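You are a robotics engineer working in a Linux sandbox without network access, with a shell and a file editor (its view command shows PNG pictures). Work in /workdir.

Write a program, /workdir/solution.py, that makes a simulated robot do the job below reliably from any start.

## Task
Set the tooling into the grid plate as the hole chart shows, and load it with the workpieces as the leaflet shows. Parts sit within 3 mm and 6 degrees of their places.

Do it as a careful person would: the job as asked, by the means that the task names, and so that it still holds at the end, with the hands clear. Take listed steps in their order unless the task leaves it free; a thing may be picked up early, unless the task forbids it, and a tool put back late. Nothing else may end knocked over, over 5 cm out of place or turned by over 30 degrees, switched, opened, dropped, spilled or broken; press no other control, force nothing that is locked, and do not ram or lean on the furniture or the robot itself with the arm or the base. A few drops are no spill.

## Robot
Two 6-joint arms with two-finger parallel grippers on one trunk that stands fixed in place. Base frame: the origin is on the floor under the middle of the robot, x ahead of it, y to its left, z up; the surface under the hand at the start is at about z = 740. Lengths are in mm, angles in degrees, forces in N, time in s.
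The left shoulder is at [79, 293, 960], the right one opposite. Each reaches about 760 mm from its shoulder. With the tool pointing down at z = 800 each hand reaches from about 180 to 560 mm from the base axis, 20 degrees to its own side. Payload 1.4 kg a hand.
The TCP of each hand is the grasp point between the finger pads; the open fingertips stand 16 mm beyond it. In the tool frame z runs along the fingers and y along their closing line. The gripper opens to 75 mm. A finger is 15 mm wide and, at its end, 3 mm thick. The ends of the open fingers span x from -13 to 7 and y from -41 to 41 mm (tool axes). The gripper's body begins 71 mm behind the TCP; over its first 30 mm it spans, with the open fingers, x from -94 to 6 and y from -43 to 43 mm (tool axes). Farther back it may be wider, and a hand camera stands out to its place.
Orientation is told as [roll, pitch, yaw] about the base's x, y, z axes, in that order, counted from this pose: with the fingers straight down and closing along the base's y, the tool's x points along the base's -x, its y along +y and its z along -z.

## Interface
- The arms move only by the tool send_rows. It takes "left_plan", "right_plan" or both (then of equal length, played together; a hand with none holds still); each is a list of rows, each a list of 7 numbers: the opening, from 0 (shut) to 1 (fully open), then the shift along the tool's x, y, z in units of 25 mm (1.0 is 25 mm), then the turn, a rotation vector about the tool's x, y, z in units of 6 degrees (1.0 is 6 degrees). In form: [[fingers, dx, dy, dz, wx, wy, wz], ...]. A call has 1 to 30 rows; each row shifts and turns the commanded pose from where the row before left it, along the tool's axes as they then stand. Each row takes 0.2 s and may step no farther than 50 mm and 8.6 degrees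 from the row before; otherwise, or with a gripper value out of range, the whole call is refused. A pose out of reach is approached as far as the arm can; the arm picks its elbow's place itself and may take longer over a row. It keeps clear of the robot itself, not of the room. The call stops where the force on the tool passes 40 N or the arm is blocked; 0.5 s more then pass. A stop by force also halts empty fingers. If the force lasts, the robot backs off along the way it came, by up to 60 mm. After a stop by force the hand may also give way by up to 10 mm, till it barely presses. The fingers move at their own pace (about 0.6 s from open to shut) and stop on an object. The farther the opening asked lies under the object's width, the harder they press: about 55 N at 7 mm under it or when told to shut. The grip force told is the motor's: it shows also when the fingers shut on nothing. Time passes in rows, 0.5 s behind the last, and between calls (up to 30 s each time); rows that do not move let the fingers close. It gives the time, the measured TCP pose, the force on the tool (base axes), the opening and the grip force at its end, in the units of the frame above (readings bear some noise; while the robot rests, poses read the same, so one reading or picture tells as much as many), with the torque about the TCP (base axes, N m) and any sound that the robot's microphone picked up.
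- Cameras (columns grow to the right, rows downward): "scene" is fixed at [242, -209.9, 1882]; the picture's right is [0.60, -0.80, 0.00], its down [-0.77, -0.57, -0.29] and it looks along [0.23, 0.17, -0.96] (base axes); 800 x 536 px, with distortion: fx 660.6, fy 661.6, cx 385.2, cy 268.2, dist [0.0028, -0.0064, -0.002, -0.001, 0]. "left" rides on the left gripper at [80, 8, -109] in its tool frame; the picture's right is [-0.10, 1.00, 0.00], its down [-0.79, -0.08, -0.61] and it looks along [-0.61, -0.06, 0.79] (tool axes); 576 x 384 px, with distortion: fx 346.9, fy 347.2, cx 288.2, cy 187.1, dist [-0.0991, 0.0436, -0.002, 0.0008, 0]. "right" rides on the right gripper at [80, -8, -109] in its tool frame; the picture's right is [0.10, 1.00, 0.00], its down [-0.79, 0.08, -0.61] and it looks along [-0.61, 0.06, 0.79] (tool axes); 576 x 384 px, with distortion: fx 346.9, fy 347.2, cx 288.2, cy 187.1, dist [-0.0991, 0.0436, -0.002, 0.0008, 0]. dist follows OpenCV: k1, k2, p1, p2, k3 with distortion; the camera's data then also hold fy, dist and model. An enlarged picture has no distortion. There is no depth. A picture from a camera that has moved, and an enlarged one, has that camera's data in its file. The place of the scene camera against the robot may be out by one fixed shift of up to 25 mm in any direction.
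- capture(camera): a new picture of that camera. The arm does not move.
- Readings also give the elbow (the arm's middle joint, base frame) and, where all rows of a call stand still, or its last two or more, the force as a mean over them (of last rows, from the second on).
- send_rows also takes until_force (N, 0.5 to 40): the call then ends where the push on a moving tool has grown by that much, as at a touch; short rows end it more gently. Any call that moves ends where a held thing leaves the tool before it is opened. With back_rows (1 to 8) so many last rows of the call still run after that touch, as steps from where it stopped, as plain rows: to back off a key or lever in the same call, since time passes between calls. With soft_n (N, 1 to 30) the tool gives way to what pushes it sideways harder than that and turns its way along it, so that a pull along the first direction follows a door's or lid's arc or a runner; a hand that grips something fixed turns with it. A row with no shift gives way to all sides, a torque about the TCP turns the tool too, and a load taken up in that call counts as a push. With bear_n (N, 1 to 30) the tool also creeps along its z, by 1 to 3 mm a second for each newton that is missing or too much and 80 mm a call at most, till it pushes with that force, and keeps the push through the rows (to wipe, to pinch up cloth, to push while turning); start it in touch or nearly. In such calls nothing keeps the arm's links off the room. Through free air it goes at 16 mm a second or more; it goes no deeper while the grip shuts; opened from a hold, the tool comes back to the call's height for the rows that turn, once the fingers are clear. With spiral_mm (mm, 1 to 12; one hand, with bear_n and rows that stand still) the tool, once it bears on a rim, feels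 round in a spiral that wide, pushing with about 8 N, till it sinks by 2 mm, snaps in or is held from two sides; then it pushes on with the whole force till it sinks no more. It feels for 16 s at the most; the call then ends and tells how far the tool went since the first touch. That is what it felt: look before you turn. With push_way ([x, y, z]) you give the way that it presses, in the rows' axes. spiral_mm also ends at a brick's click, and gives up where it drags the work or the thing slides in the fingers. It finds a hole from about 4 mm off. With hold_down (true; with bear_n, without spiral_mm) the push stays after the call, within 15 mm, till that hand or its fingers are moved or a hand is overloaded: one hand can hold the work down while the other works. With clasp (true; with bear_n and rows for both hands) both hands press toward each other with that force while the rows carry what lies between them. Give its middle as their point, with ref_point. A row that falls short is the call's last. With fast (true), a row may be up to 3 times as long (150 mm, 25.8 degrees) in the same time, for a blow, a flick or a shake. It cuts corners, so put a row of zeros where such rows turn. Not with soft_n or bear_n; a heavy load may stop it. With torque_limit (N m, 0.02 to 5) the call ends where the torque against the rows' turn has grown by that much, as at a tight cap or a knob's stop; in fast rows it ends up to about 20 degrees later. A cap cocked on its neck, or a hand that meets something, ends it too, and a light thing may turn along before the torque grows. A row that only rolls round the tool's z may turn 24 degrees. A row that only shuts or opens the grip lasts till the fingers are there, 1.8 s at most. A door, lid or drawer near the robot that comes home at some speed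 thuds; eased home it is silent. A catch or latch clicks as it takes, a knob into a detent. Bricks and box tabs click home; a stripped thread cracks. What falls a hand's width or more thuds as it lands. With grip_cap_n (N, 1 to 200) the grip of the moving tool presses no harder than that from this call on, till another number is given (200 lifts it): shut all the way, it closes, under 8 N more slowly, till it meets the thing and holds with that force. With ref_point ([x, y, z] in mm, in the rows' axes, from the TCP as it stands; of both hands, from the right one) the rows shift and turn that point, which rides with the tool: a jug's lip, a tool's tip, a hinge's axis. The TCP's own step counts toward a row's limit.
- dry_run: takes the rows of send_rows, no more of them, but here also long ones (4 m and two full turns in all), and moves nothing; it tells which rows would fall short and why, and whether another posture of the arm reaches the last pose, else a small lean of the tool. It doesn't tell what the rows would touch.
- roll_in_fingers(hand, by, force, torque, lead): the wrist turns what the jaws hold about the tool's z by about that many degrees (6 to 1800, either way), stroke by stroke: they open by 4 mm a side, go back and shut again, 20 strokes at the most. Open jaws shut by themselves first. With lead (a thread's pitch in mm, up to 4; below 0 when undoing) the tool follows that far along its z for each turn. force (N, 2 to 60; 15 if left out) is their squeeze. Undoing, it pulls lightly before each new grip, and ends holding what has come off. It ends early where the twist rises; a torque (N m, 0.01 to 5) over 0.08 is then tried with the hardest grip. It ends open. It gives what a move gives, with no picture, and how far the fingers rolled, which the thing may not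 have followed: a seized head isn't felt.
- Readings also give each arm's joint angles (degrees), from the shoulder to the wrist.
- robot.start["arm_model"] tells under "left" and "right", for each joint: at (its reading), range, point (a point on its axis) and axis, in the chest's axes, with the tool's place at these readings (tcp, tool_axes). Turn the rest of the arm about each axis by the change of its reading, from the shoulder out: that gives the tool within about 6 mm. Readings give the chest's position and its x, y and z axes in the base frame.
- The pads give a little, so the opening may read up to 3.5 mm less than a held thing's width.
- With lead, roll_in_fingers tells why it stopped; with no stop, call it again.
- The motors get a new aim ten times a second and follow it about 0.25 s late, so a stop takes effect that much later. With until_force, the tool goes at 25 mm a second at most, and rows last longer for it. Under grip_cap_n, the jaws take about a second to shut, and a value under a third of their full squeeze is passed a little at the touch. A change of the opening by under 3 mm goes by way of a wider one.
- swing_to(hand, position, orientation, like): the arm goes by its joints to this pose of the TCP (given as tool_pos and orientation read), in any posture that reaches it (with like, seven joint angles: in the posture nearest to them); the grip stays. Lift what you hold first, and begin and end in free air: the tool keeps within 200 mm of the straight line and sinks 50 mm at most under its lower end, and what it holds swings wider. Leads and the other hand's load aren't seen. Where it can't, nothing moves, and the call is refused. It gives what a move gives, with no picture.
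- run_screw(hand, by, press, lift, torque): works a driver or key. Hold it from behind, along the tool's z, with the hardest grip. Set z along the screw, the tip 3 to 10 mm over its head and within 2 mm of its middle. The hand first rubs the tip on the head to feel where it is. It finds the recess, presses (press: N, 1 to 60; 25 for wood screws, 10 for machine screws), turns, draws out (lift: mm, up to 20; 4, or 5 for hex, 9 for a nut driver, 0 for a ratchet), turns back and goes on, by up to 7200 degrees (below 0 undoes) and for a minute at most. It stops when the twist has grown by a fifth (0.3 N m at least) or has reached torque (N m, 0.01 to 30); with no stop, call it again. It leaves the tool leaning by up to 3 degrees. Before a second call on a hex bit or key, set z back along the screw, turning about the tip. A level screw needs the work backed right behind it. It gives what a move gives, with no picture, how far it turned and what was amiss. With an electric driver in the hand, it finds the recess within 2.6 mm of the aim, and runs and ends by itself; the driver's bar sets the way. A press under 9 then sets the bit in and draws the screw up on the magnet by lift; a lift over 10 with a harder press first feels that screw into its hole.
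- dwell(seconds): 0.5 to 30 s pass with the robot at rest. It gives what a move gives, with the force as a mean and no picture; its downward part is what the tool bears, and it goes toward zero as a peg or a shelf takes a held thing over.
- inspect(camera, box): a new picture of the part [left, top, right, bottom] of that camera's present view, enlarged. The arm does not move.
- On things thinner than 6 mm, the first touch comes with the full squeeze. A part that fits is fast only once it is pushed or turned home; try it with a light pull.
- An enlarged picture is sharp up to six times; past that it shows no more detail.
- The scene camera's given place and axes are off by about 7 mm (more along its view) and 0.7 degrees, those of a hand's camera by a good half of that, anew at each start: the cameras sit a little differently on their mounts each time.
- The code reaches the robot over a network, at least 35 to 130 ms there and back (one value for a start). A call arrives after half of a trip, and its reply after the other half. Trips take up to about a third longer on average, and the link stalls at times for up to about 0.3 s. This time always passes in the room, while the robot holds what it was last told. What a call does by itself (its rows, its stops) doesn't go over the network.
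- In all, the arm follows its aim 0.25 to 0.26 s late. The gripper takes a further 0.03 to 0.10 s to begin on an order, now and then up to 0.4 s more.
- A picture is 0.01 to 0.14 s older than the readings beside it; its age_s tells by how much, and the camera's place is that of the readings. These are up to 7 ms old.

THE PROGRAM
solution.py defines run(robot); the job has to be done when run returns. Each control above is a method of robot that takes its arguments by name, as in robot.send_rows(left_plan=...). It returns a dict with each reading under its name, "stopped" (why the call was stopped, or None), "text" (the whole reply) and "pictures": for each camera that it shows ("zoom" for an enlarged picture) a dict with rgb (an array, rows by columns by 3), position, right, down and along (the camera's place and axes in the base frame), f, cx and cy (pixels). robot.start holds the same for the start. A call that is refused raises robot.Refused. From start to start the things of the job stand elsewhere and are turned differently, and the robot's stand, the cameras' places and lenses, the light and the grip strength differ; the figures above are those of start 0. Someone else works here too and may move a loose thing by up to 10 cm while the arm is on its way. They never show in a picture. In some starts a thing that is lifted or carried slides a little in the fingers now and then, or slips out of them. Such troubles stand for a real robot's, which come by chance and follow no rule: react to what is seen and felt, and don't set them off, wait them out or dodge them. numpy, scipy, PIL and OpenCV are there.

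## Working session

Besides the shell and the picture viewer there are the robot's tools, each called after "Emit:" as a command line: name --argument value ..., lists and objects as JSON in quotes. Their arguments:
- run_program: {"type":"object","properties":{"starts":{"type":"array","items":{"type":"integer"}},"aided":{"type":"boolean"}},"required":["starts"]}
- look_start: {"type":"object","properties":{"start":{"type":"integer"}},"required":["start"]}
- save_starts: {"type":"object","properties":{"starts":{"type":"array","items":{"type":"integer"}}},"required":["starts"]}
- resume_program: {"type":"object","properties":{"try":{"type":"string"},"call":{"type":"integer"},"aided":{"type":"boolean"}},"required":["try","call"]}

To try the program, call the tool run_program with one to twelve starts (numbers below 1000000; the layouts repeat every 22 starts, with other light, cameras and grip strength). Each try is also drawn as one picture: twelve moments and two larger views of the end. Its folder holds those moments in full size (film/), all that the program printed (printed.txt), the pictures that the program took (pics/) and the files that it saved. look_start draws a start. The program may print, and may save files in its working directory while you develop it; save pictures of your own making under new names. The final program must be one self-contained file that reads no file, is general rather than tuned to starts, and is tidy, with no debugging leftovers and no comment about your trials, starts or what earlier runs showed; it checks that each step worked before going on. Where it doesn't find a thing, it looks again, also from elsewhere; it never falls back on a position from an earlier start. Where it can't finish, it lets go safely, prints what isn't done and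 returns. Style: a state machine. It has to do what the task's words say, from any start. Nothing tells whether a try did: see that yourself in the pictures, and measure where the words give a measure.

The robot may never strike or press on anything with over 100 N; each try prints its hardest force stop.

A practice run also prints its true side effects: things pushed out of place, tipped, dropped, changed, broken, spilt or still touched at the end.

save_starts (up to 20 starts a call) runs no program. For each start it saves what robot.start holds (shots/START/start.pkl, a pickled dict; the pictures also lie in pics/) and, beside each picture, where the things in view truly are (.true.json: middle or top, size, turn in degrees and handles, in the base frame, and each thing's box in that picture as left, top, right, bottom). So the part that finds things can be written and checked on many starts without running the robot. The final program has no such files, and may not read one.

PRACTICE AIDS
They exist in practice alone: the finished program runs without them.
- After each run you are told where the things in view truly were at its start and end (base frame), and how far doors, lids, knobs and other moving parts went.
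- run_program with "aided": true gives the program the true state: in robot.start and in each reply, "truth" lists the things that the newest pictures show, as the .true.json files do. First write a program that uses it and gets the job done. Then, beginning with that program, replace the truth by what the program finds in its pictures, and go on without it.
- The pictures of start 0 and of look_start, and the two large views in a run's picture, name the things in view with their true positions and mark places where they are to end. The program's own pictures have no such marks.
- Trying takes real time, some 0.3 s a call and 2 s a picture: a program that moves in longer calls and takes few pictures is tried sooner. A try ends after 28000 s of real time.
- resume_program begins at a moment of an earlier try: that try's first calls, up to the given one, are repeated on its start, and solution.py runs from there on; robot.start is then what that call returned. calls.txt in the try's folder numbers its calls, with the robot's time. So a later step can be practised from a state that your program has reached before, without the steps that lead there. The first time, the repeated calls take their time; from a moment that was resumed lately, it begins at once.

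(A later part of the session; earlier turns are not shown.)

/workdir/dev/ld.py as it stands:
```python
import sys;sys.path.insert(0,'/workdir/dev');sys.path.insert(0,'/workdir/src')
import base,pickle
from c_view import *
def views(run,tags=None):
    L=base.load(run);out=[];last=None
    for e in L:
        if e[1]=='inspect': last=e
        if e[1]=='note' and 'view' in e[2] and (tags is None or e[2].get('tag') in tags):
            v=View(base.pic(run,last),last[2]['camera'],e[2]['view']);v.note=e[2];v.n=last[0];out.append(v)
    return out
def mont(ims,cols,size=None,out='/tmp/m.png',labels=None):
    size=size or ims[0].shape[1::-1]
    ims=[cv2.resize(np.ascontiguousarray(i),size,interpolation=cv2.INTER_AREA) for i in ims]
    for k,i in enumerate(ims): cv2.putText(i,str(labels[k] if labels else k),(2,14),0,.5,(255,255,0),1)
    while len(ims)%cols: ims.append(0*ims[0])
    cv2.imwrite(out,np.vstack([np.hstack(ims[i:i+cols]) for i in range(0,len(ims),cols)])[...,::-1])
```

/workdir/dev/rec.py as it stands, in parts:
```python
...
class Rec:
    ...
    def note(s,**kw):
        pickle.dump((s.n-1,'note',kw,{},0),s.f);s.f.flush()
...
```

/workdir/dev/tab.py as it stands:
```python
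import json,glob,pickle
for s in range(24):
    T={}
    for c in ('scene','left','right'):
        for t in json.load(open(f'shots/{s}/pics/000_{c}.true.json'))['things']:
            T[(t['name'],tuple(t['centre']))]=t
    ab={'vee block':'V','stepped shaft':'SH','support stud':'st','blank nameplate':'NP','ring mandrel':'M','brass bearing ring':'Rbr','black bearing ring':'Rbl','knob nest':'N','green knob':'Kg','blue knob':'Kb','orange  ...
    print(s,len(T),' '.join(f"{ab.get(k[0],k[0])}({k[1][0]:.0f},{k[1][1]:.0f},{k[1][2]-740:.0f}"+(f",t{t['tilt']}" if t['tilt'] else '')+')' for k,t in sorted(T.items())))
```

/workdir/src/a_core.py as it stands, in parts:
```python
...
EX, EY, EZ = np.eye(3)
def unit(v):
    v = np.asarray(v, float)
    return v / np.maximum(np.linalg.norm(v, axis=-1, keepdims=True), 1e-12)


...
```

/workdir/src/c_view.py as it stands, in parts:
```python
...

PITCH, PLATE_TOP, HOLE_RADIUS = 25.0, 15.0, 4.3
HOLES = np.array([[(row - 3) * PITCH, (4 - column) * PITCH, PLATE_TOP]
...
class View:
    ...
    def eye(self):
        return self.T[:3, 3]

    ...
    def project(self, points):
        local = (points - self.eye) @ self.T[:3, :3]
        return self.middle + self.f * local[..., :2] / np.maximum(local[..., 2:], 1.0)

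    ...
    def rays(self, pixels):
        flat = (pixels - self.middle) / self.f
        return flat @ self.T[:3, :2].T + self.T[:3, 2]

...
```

View /workdir/start0/pics/000_scene.png

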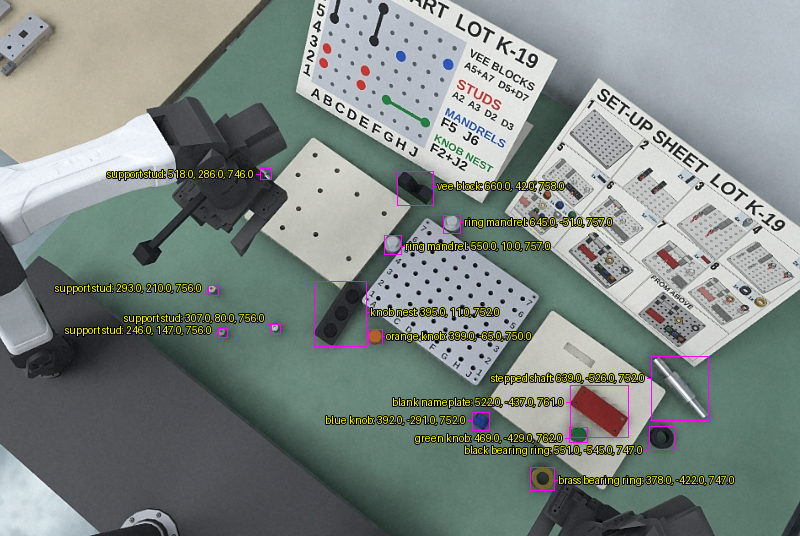

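```bash
cd /workdir && cat dev/base.py | sed -n 60,92p; python dev/tab.py | head -60; ls runs runs/009_start0 runs/009_start0/film
```

```text
    L=[];f=open(run+'/log.pkl','rb')
    while 1:
        try:L.append(pickle.load(f))
        except Exception:break
    import glob,os
    fs=sorted((f for f in glob.glob(run+'/pics/*.png') if not os.path.basename(f).startswith('000_')),key=lambda f:int(os.path.basename(f).split('_')[0]))
    ps=[p for e in L[1:] for p in e[3].get('pictures',{}).values()]
    if len(fs)!=len(ps): print('pics',len(fs),len(ps))
    for p,f in zip(ps,fs): p['file']=f
    return L
def pic(run,e,c=None):
    n,name,kw,r,_=e
    c=c or list(r['pictures'])[0];p=dict(r['pictures'][c]);p['rgb']=cv2.imread(p['file'])[...,::-1].copy();return p
class Arm:
    def __init__(s,rb,h): s.rb=rb;s.h=h;s.r=rb.start;s.cmd=rdpose(s.r,h);s.g=1.
    @property
    def T(s): return rdpose(s.r,s.h)
    def go(s,T,step=30,turn=7,hold=0,g=None,frm=None,**kw):
        if g is not None: s.g=g
        A=s.cmd if frm is None else frm
        w=rvec(A[:3,:3].T@T[:3,:3]);d=T[:3,3]-A[:3,3]
        n=max(1,int(np.ceil(max(np.linalg.norm(d)/step,np.degrees(np.linalg.norm(w))/turn))))
        rows=[];P=A
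        for i in range(1,n+1):
            N=pose(A[:3,:3]@rot(w*i/n),A[:3,3]+d*i/n);D=inv(P)@N;P=N
            rows.append([float(x) for x in [s.g,*(D[:3,3]/25),*(np.degrees(rvec(D[:3,:3]))/6)]])
        rows+=[[s.g,0,0,0,0,0,0]]*hold
        for i in range(0,len(rows),30):
            s.r=s.rb.send_rows(**{s.h+'_plan':rows[i:i+30]},**kw)
            if s.r['stopped']: print('STOP',s.r['stopped']);break
        s.cmd=T
        return s.r
    def err(s): return np.r_[s.T[:3,3]-s.cmd[:3,3],np.degrees(rvec(s.T[:3,:3]@s.cmd[:3,:3].T))]
0 16 Rbl(551,-545,7) NP(522,-437,21) Kb(392,-291,12,t90) Rbr(378,-422,7) Kg(469,-429,22) N(395,11,12,t32) Ko(399,-65,10) M(550,10,17) M(645,-51,17) SH(639,-526,12) st(246,147,16) st(293,210,16) st(307,80,16) st(518,286,6,t90) V(453,326,18) V(660,42,18)
1 16 Rbl(636,-536,7) NP(530,-442,21) Kb(481,-267,10) Rbr(412,-539,7) Kg(606,-330,22) N(391,140,15,t5) Ko(357,-124,10) M(351,-208,17) M(650,-40,17) SH(319,-324,12) st(359,-50,16) st(494,306,16) st(654,6,16) st(668,149,6,t90) V(339,238,18) V(649,290,18)
2 16 Rbl(387,-186,7) NP(555,-541,21) Kb(387,-525,10) Rbr(449,-589,14,t26) Kg(389,-465,10) N(487,-19,19) Ko(642,-308,10) M(317,-137,17) M(643,-190,17) SH(615,-439,24,t11) st(320,0,16) st(372,-268,16) st(379,105,16) st(527,245,16) V(474,247,18) V(590,241,18)
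3 16 Rbl(653,-605,7) NP(580,-492,21) Kb(462,-542,10) Rbr(642,-435,19) Kg(422,-385,10) N(453,-41,13,t31) Ko(443,-201,10) M(414,-108,17) M(637,281,17) SH(606,-346,24,t11) st(358,99,16) st(428,128,16) st(451,61,16) st(581,299,16) V(396,225,18) V(522,237,10,t90)
4 16 Rbl(443,-547,7) NP(530,-442,21) Kb(457,-290,22) Rbr(423,-472,16,t35) Kg(376,-342,10) N(305,31,12) Ko(384,-96,10) M(365,284,17) M(639,1,17) SH(652,-322,12,t56) st(526,0,16) st(541,358,16) st(542,298,16) st(664,201,16) V(318,-115,18) V(596,310,18)
5 16 Rbl(379,-63,7) NP(530,-242,21) Kb(432,-114,22) Rbr(654,-208,7) Kg(376,11,10) N(482,294,19) Ko(382,-297,10) M(318,283,17) M(628,212,17) SH(546,-406,12) st(364,378,16) st(646,506,16) st(667,375,16) st(680,251,16) V(331,230,18) V(345,467,18)
6 16 Rbl(398,98,7) NP(539,-226,21) Kb(481,-329,12,t90) Rbr(648,-82,16,t33) Kg(420,-73,12,t90) N(482,294,19) Ko(591,-351,10) M(644,433,15,t46) M(671,375,17) SH(309,-106,12) st(330,440,16) st(334,111,16) st(376,191,16) st(668,77,16) V(312,273,18) V(618,555,18)
7 16 Rbl(453,-443,19) NP(530,-442,21) Kb(516,-537,10) Rbr(661,-387,7) Kg(397,-521,10) N(317,-66,12) Ko(371,-351,10) M(389,-139,17) M(647,-101,17) SH(630,-595,12) st(393,270,16) st(397,142,16) st(457,301,16) st(658,247,16) V(303,213,18) V(655,127,10,t90)
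8 16 Rbl(508,-358,19) NP(586,-434,21) Kb(520,-555,10) Rbr(425,-309,7) Kg(454,-241,10) N(555,96,19) Ko(499,-439,22) M(407,-182,17) M(563,272,15,t41) SH(706,-190,12) st(320,147,16) st(704,1,16) st(715,-81,16) st(721,321,16) V(456,145,10,t90) V(578,358,18)
9 16 Rbl(487,-526,7) NP(573,-422,21) Kb(704,-338,10) Rbr(536,-303,19) Kg(427,-238,10) N(505,66,12,t33) Ko(715,-472,10) M(468,-161,17) M(675,384,17) SH(626,-520,12,t101) st(350,-51,16) st(454,157,16) st(498,375,16) st(568,345,6,t90) V(373,217,18) V(725,40,18)
10 16 Rbl(379,-85,7) NP(530,-442,21) Kb(588,-529,10) Rbr(405,-485,7) Kg(655,-369,10) N(250,43,12) Ko(653,-561,10) M(297,-113,17) M(653,232,17) SH(330,-358,12) st(335,60,16) st(401,-35,16) st(417,298,16) st(627,3,16) V(470,338,18) V(667,15,18)
11 16 Rbl(570,-417,7) NP(530,-292,21) Kb(632,-399,10) Rbr(625,-251,19) Kg(585,-116,12,t90) N(354,145,12) Ko(455,-153,22) M(369,300,17) M(662,63,17) SH(390,-56,12) st(335,98,16) st(388,59,16) st(509,456,16) st(539,447,16) V(374,444,18) V(471,504,18)
12 16 Rbl(459,-70,18,t4) NP(555,-223,21) Kb(632,-168,22) Rbr(654,-222,19) Kg(372,-79,10) N(353,72,12) Ko(401,-193,10) M(375,202,17) M(528,554,17) SH(481,-364,12) st(305,345,16) st(444,202,16) st(507,495,16) st(652,163,16) V(602,540,18) V(660,343,18)
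13 16 Rbl(387,-168,7) NP(529,-255,21) Kb(407,-24,10) Rbr(413,-109,7) Kg(604,-374,10) N(348,98,12) Ko(553,-345,10) M(279,231,17) M(326,370,17) SH(518,-159,24) st(341,193,16) st(483,200,16) st(645,209,6,t90) st(668,229,6,t90) V(482,506,18) V(645,500,18)
14 16 Rbl(438,-108,7) NP(580,-292,21) Kb(500,-291,22) Rbr(633,-375,15,t32) Kg(558,-386,10) N(378,343,12) Ko(418,-305,10) M(662,453,17) M(731,-67,17) SH(508,-187,24,t11) st(383,199,16) st(431,100,16) st(448,251,16) st(451,146,16) V(536,467,18) V(572,159,18)
15 16 Rbl(482,-466,15,t30) NP(580,-388,21) Kb(589,-252,22) Rbr(412,-362,7) Kg(463,-261,10) N(445,78,15,t5) Ko(561,-512,10) M(467,-122,17) M(636,378,17) SH(713,-363,12,t122) st(305,70,16) st(421,138,16) st(482,383,16) st(709,-48,16) V(368,220,18) V(561,374,18)
16 16 Rbl(383,-74,7) NP(560,-226,21) Kb(456,-146,22) Rbr(489,-70,16,t36) Kg(377,97,10) N(478,558,12) Ko(679,-213,12,t90) M(369,202,17) M(583,488,17) SH(504,-401,12) st(392,276,16) st(657,319,16) st(673,198,16) st(699,365,16) V(283,387,18) V(294,244,18)
17 16 Rbl(491,-399,16,t33) NP(599,-399,21) Kb(447,-319,10) Rbr(461,-244,7) Kg(422,-128,10) N(418,269,12) Ko(554,-411,22) M(668,341,17) M(711,176,17) SH(748,-263,12,t73) st(341,320,16) st(357,359,16) st(531,392,16) st(620,57,16) V(487,61,15,t46) V(700,389,18)
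18 16 Rbl(614,-321,19) NP(529,-282,21) Kb(644,-383,10) Rbr(422,-380,7) Kg(423,-118,14,t41) N(482,244,19) Ko(378,-288,10) M(392,440,17) M(515,429,17) SH(684,-195,12,t110) st(386,8,16) st(542,491,16) st(656,406,16) st(661,442,16) V(389,291,18) V(578,328,25)
19 16 Rbl(407,-379,7) NP(530,-292,21) Kb(509,-155,22) Rbr(359,-211,7) Kg(431,-120,10) N(275,206,12) Ko(596,-396,10) M(459,450,17) M(477,163,15,t40) SH(622,-154,24,t1) st(377,276,16) st(380,24,16) st(543,434,16) st(656,363,16) V(325,349,18) V(334,459,18)
20 16 Rbl(405,86,7) NP(510,-161,21) Kb(490,9,10) Rbr(561,-253,7) Kg(554,-67,22) N(482,394,19) Ko(496,-272,10) M(358,552,17) M(482,593,17) SH(661,52,12) st(281,420,16) st(353,332,16) st(396,411,6,t90) st(650,295,16) V(333,222,18) V(563,639,18)
21 16 Rbl(620,-159,13,t22) NP(504,-139,21) Kb(653,124,10) Rbr(435,22,16,t36) Kg(498,-257,10) N(361,513,12) Ko(494,32,10) M(261,296,17) M(615,601,17) SH(353,122,12) st(412,377,6,t90) st(482,609,16) st(573,624,16) st(667,229,16) V(286,530,18) V(360,268,18)
22 16 Rbl(551,-545,7) NP(522,-437,21) Kb(392,-291,12,t90) Rbr(378,-422,7) Kg(469,-429,22) N(395,11,12,t32) Ko(399,-65,10) M(550,10,17) M(645,-51,17) SH(639,-526,12) st(246,147,16) st(293,210,16) st(307,80,16) st(518,286,6,t90) V(453,326,18) V(660,42,18)
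23 16 Rbl(636,-536,7) NP(530,-442,21) Kb(481,-267,10) Rbr(412,-539,7) Kg(606,-330,22) N(391,140,15,t5) Ko(357,-124,10) M(351,-208,17) M(650,-40,17) SH(319,-324,12) st(359,-50,16) st(494,306,16) st(654,6,16) st(668,149,6,t90) V(339,238,18) V(649,290,18)
runs:
002_start1
004_start13
005_start13
006_start11
006_start13
006_start14
007_start11
007_start13
008_start13
009_start0
009_start20
009_start3

runs/009_start0:
calls.txt
film
film.png
log.pkl
pics
printed.txt
solution.py

runs/009_start0/film:
00_0s.png
01_19s.png
02_45s.png
03_66s.png
04_90s.png
05_113s.png
06_128s.png
07_151s.png
08_178s.png
09_214s.png
10_258s.png
11_301s.png
```

```bash
cd /workdir && cat > /tmp/v1.py <<'E'
import sys;sys.path.insert(0,'/workdir/dev')
from ld import *
V=[v for v in views('runs/009_start3',('part',)) if v.camera!='scene']
print(len(V),V[0].size)
mont([v.rgb for v in V],5,(384,256),labels=[f"{i} {v.note['t']['name']}" for i,v in enumerate(V)])
E
python /tmp/v1.py
```

```text
32 [576 384]
```

View /tmp/m.png

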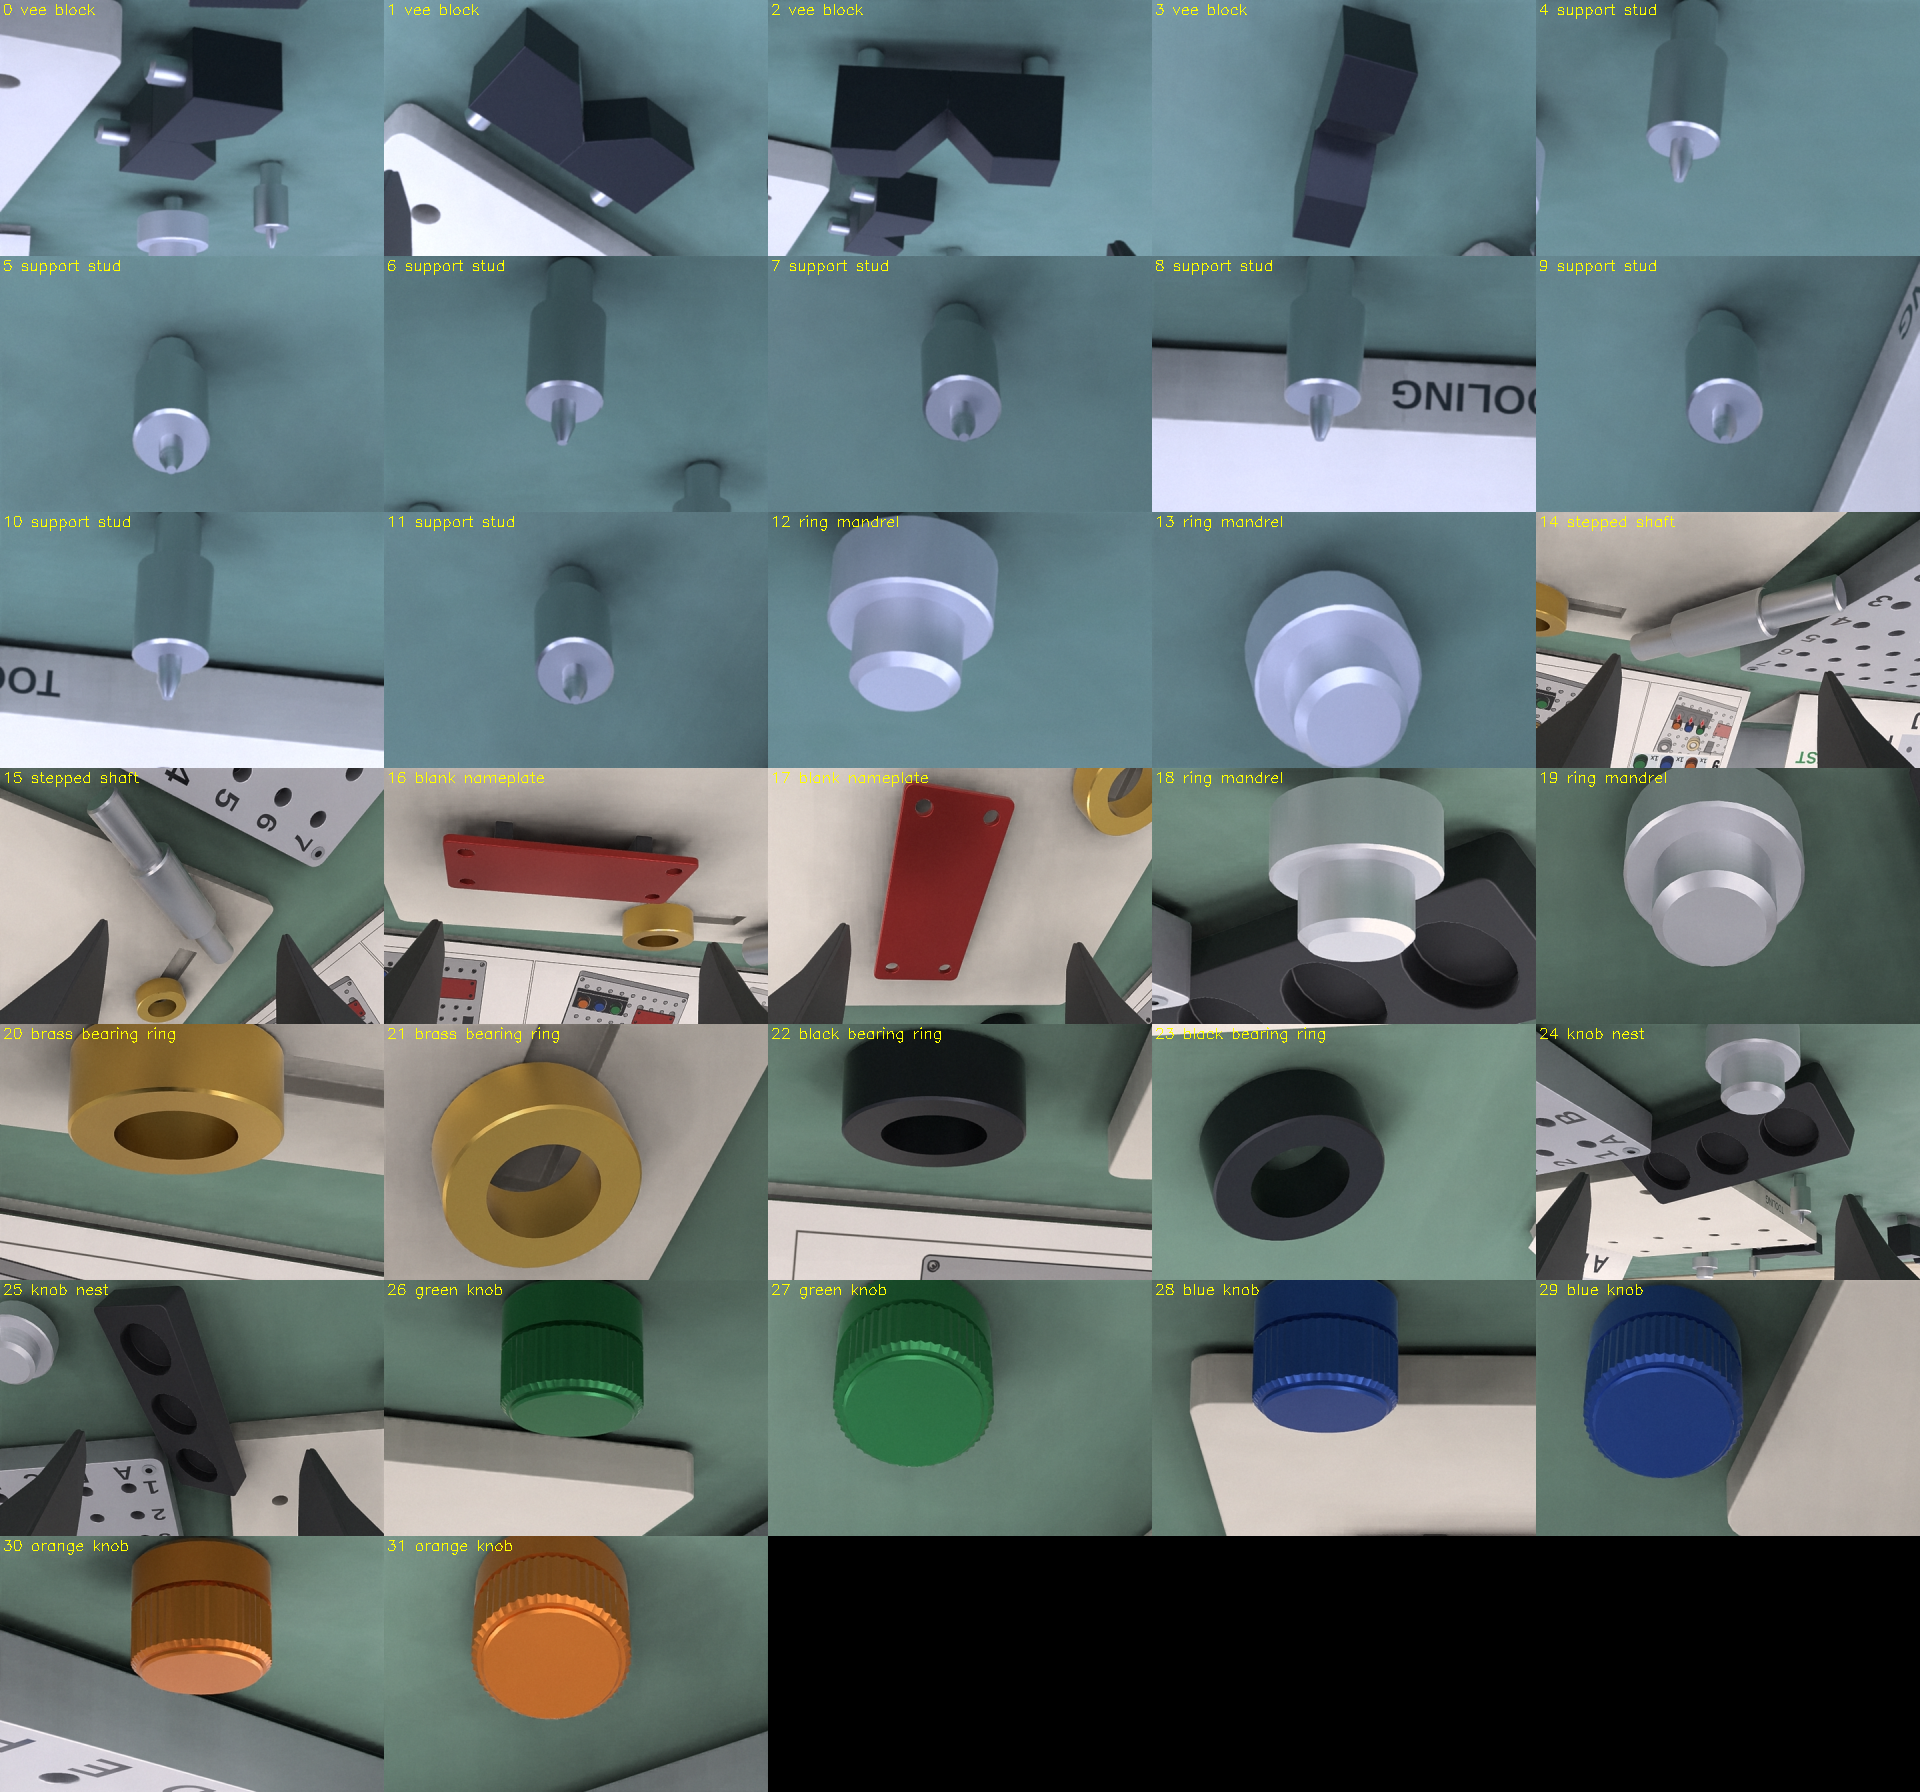

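```bash
cd /workdir && cat > /tmp/v2.py <<'E'
import sys;sys.path.insert(0,'/workdir/dev')
from ld import *
V=[v for v in views('runs/009_start3',('part',)) if v.camera!='scene']
# rectify on the vertical plane through the part's centre, facing the camera
def rect(v,X,half,sc,ax=None):
    d=X-v.eye;u=unit(np.cross(d,EZ)) if ax is None else ax
    a=np.arange(-half[0],half[0],1/sc);z=np.arange(half[1],-6,-1/sc)
    P=np.array([X[0],X[1],0])+a[None,:,None]*u+z[:,None,None]*EZ
    px=v.project(P).astype(np.float32)
    im=cv2.remap(v.rgb,px[...,0],px[...,1],cv2.INTER_CUBIC)
    im=(255*(im/255.)**.6).astype(np.uint8)
    for k in range(-5,half[1]):
        y=int(round((half[1]-k)*sc));cv2.line(im,(0,y),(12 if k%5==0 else 5,y),(255,255,0),1)
        if k%5==0: cv2.putText(im,str(k),(14,y+4),0,.4,(255,255,0),1)
    for k in range(-half[0],half[0]):
        x=int(round((k+half[0])*sc));cv2.line(im,(x,0),(x,12 if k%5==0 else 5),(255,255,0),1)
    return im
ims=[rect(V[i],V[i].note['X'],(22,42),10) for i in (4,6,18,30)]
for i in (4,6,18,30): print(V[i].project(V[i].note['X']),V[i].eye-V[i].note['X'],V[i].f)
mont(ims,4)
E
python /tmp/v2.py
```

```text
[287.14 190.39] [-186.51 -116.95  119.02] 2009.3
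[288.37 192.37] [-179.86    6.6   111.22] 1783.1
[289.98 191.88] [-114.   -196.05   83.14] 2067.3
[289.35 193.59] [-158.21 -162.82   84.19] 2067.3
```

View /tmp/m.png

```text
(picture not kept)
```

```bash
cd /workdir && cat > /tmp/v3.py <<'E'
import sys;sys.path.insert(0,'/workdir/dev')
from ld import *
np.set_printoptions(precision=2,suppress=True)
V=[v for v in views('runs/009_start3',('part',)) if v.camera!='scene']
def px(i,x,y): return np.array([(x-384*(i%5))*1.5,(y-256*(i//5))*1.5])
def tri(*obs):
    A=0;b=0
    for i,x,y in obs:
        d=unit(V[i].rays(px(i,x,y)));M=np.eye(3)-np.outer(d,d);A=A+M;b=b+M@V[i].eye
    X=np.linalg.solve(A,b);return X,V[obs[0][0]].note['X']
print(tri((4,1679,180),(5,171,470)))
print(tri((6,562,442),(7,963,438)))
print(tri((8,1319,439),(9,1724,439)))
print(tri((10,168,698),(11,575,700)))
print(tri((12,904,688),(13,1345,722)))
print(tri((18,1356,946),(19,1714,927)))
print(tri((26,571,1413),(27,913,1413)))
print(tri((30,201,1672),(31,552,1663)))
print(tri((20,176,1135),(21,543,1191)))
print(tri((22,934,1134),(23,1300,1179)))
E
python /tmp/v3.py
```

```text
(array([  0.48, 476.26,  27.95]), array([ -2.45, 483.89,  16.  ]))
(array([-221.75,  278.26,   26.62]), array([-222.39,  280.53,   16.  ]))
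(array([-128.98,  240.25,   26.24]), array([-128.82,  243.95,   16.  ]))
(array([-152.3 ,  307.22,   26.81]), array([-152.84,  310.59,   16.  ]))
(array([ 56.22, 457.96,  28.12]), array([ 53.82, 466.74,  17.  ]))
(array([-166.3 ,   72.5 ,   27.26]), array([-163.26,   74.4 ,   17.  ]))
(array([-157.52, -205.26,   13.37]), array([-151.06, -202.44,   10.  ]))
(array([-136.93,  -20.43,   12.96]), array([-132.85,  -18.15,   10.  ]))
(array([  64.78, -255.2 ,   20.11]), array([  69.68, -249.1 ,   19.  ]))
(array([  74.41, -425.15,    7.33]), array([  83.25, -418.91,    7.  ]))
```

```bash
cd /workdir && cat >> dev/ld.py <<'E'
def rect(v,o,u,w,ur,wr,sc,tick=5,gam=.7):
    a=np.arange(ur[0],ur[1],1/sc);z=np.arange(wr[1],wr[0],-1/sc)
    P=np.array(o,float)+a[None,:,None]*u+z[:,None,None]*w
    px=v.project(P).astype(np.float32)
    im=cv2.remap(v.rgb,px[...,0],px[...,1],cv2.INTER_CUBIC)
    im=(255*(im/255.)**gam).astype(np.uint8);s=max(1,tick//5)
    for k in range(wr[0]//s*s,wr[1],s):
        y=int(round((wr[1]-k)*sc));cv2.line(im,(0,y),(12 if k%tick==0 else 5,y),(255,0,0),1)
        if k%tick==0: cv2.putText(im,str(k),(14,y+4),0,.4,(255,0,0),1)
    for k in range(ur[0]//s*s,ur[1],s):
        x=int(round((k-ur[0])*sc));cv2.line(im,(x,0),(x,12 if k%tick==0 else 5),(255,0,0),1)
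        if k%tick==0: cv2.putText(im,str(k),(x-8,24),0,.4,(255,0,0),1)
    return im
E
cat > /tmp/v4.py <<'E'
import sys;sys.path.insert(0,'/workdir/dev')
from ld import *
np.set_printoptions(precision=2,suppress=True)
ims=[]
for run in ('3','0','20'):
    V=views('runs/009_start'+run,('wide',))
    r=[rect(v,[0,0,7],-EY,EX,(-560,560),(-160,330),1.6,50,1) for v in V]
    im=r[1]
    for o in (r[0],r[2]): im=np.where(cv2.erode(im.max(2),np.ones((5,5)))[...,None]==0,np.maximum(o,im),im)
    ims.append(im)
mont(ims,1)
E
python /tmp/v4.py
```

```text
(no output)
```

View /tmp/m.png

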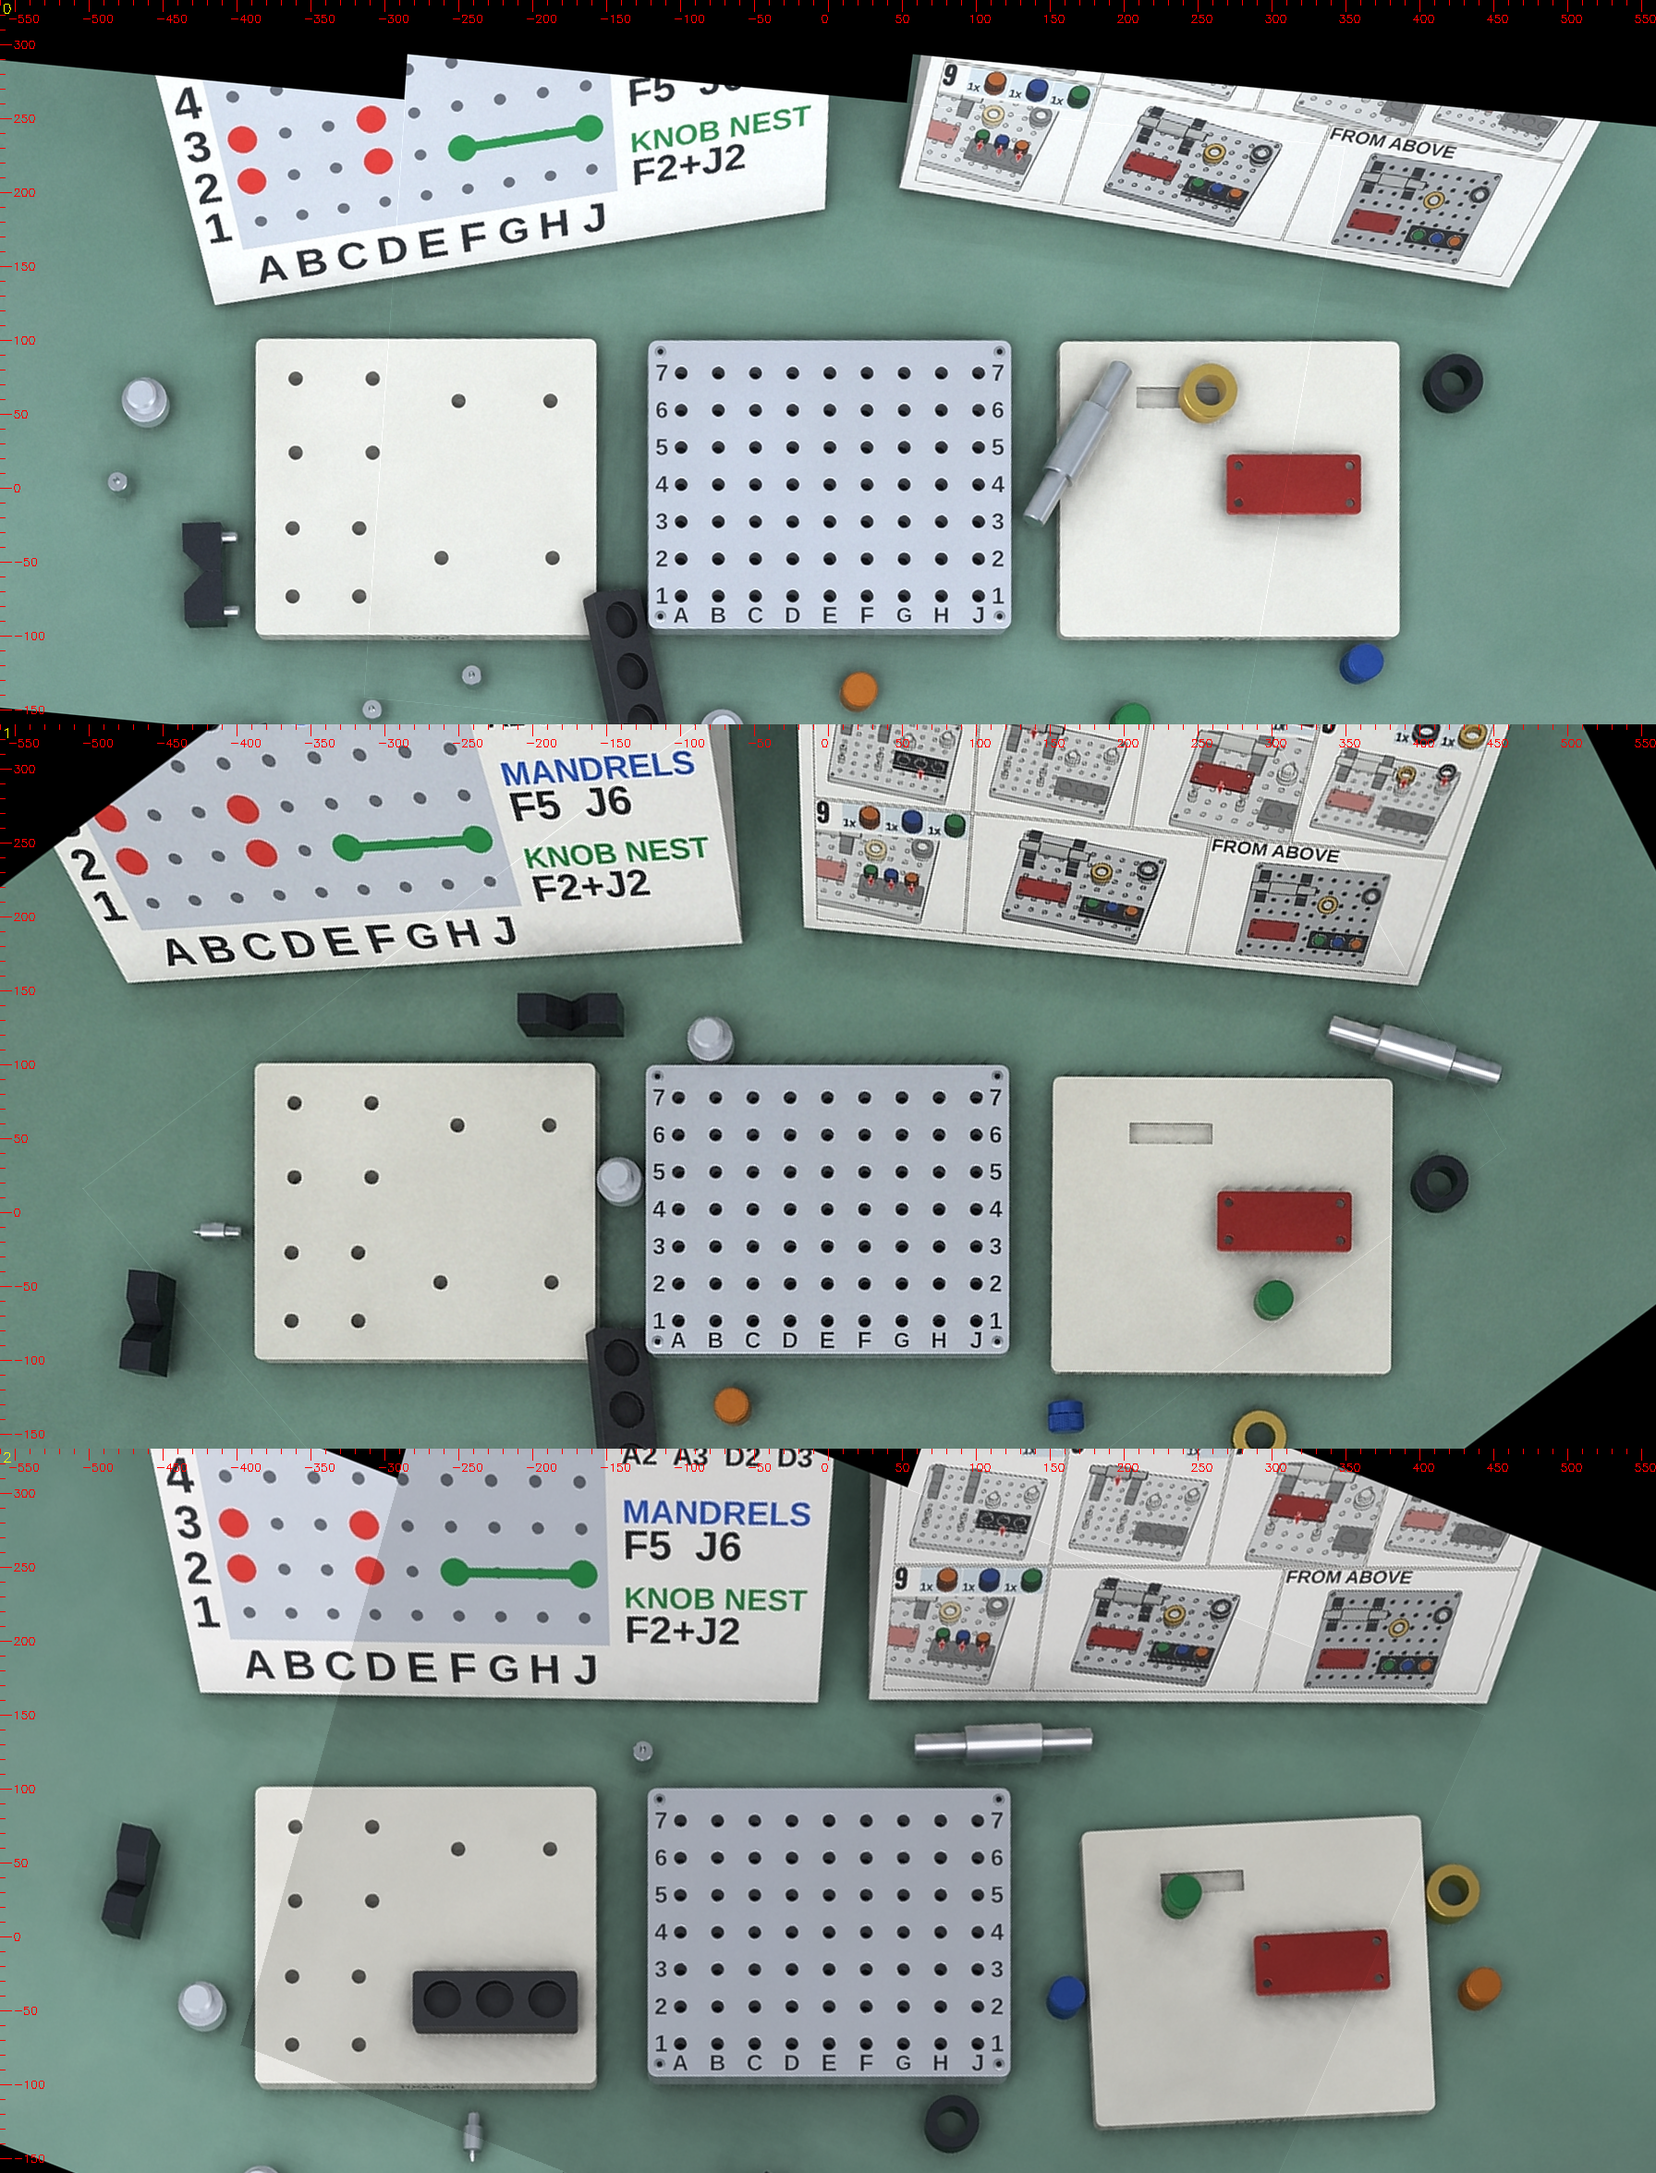

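```bash
cd /workdir
sed -i 's/PITCH, PLATE_TOP, HOLE_RADIUS = 25.0, 15.0, 4.3/PITCH, PLATE_TOP, HOLE_RADIUS = 25.0, 22.0, 4.3/' src/c_view.py
sed -i "s/v=View(base.pic(run,last),last\[2\]\['camera'\],e\[2\]\['view'\])/v=View(base.pic(run,last),last[2]['camera'],shifted(e[2]['view'],(PLATE_TOP-15)*EZ*('009_' in run)))/" dev/ld.py
cat > /tmp/v5.py <<'E'
import sys;sys.path.insert(0,'/workdir/dev')
from ld import *
np.set_printoptions(precision=2,suppress=True)
V=views('runs/009_start20',('cal',))
V.sort(key=lambda v:v.eye[2]/abs(v.eye[0]+97))
ims=[rect(v,[-97,0,0],-EY,EZ,(-130,-30),(-8,30),8) for v in V[:6]]
for v in V[:6]:print(v.eye,v.f)
ims+=[rect(v,[0,0,22],-EY,EX,(-130,-30),(-105,-67),8) for v in V[-2:]]
mont(ims,2)
E
python /tmp/v5.py
```

```text
[-386.08  -67.48  296.23] 855.4
[-388.26  -66.25  301.09] 585.1
[-387.93  -68.18  305.25] 786.3
[-310.11 -113.6   257.66] 663.4
[-340.75  198.53  298.21] 847.0
[-342.22 -196.25  300.79] 838.6
```

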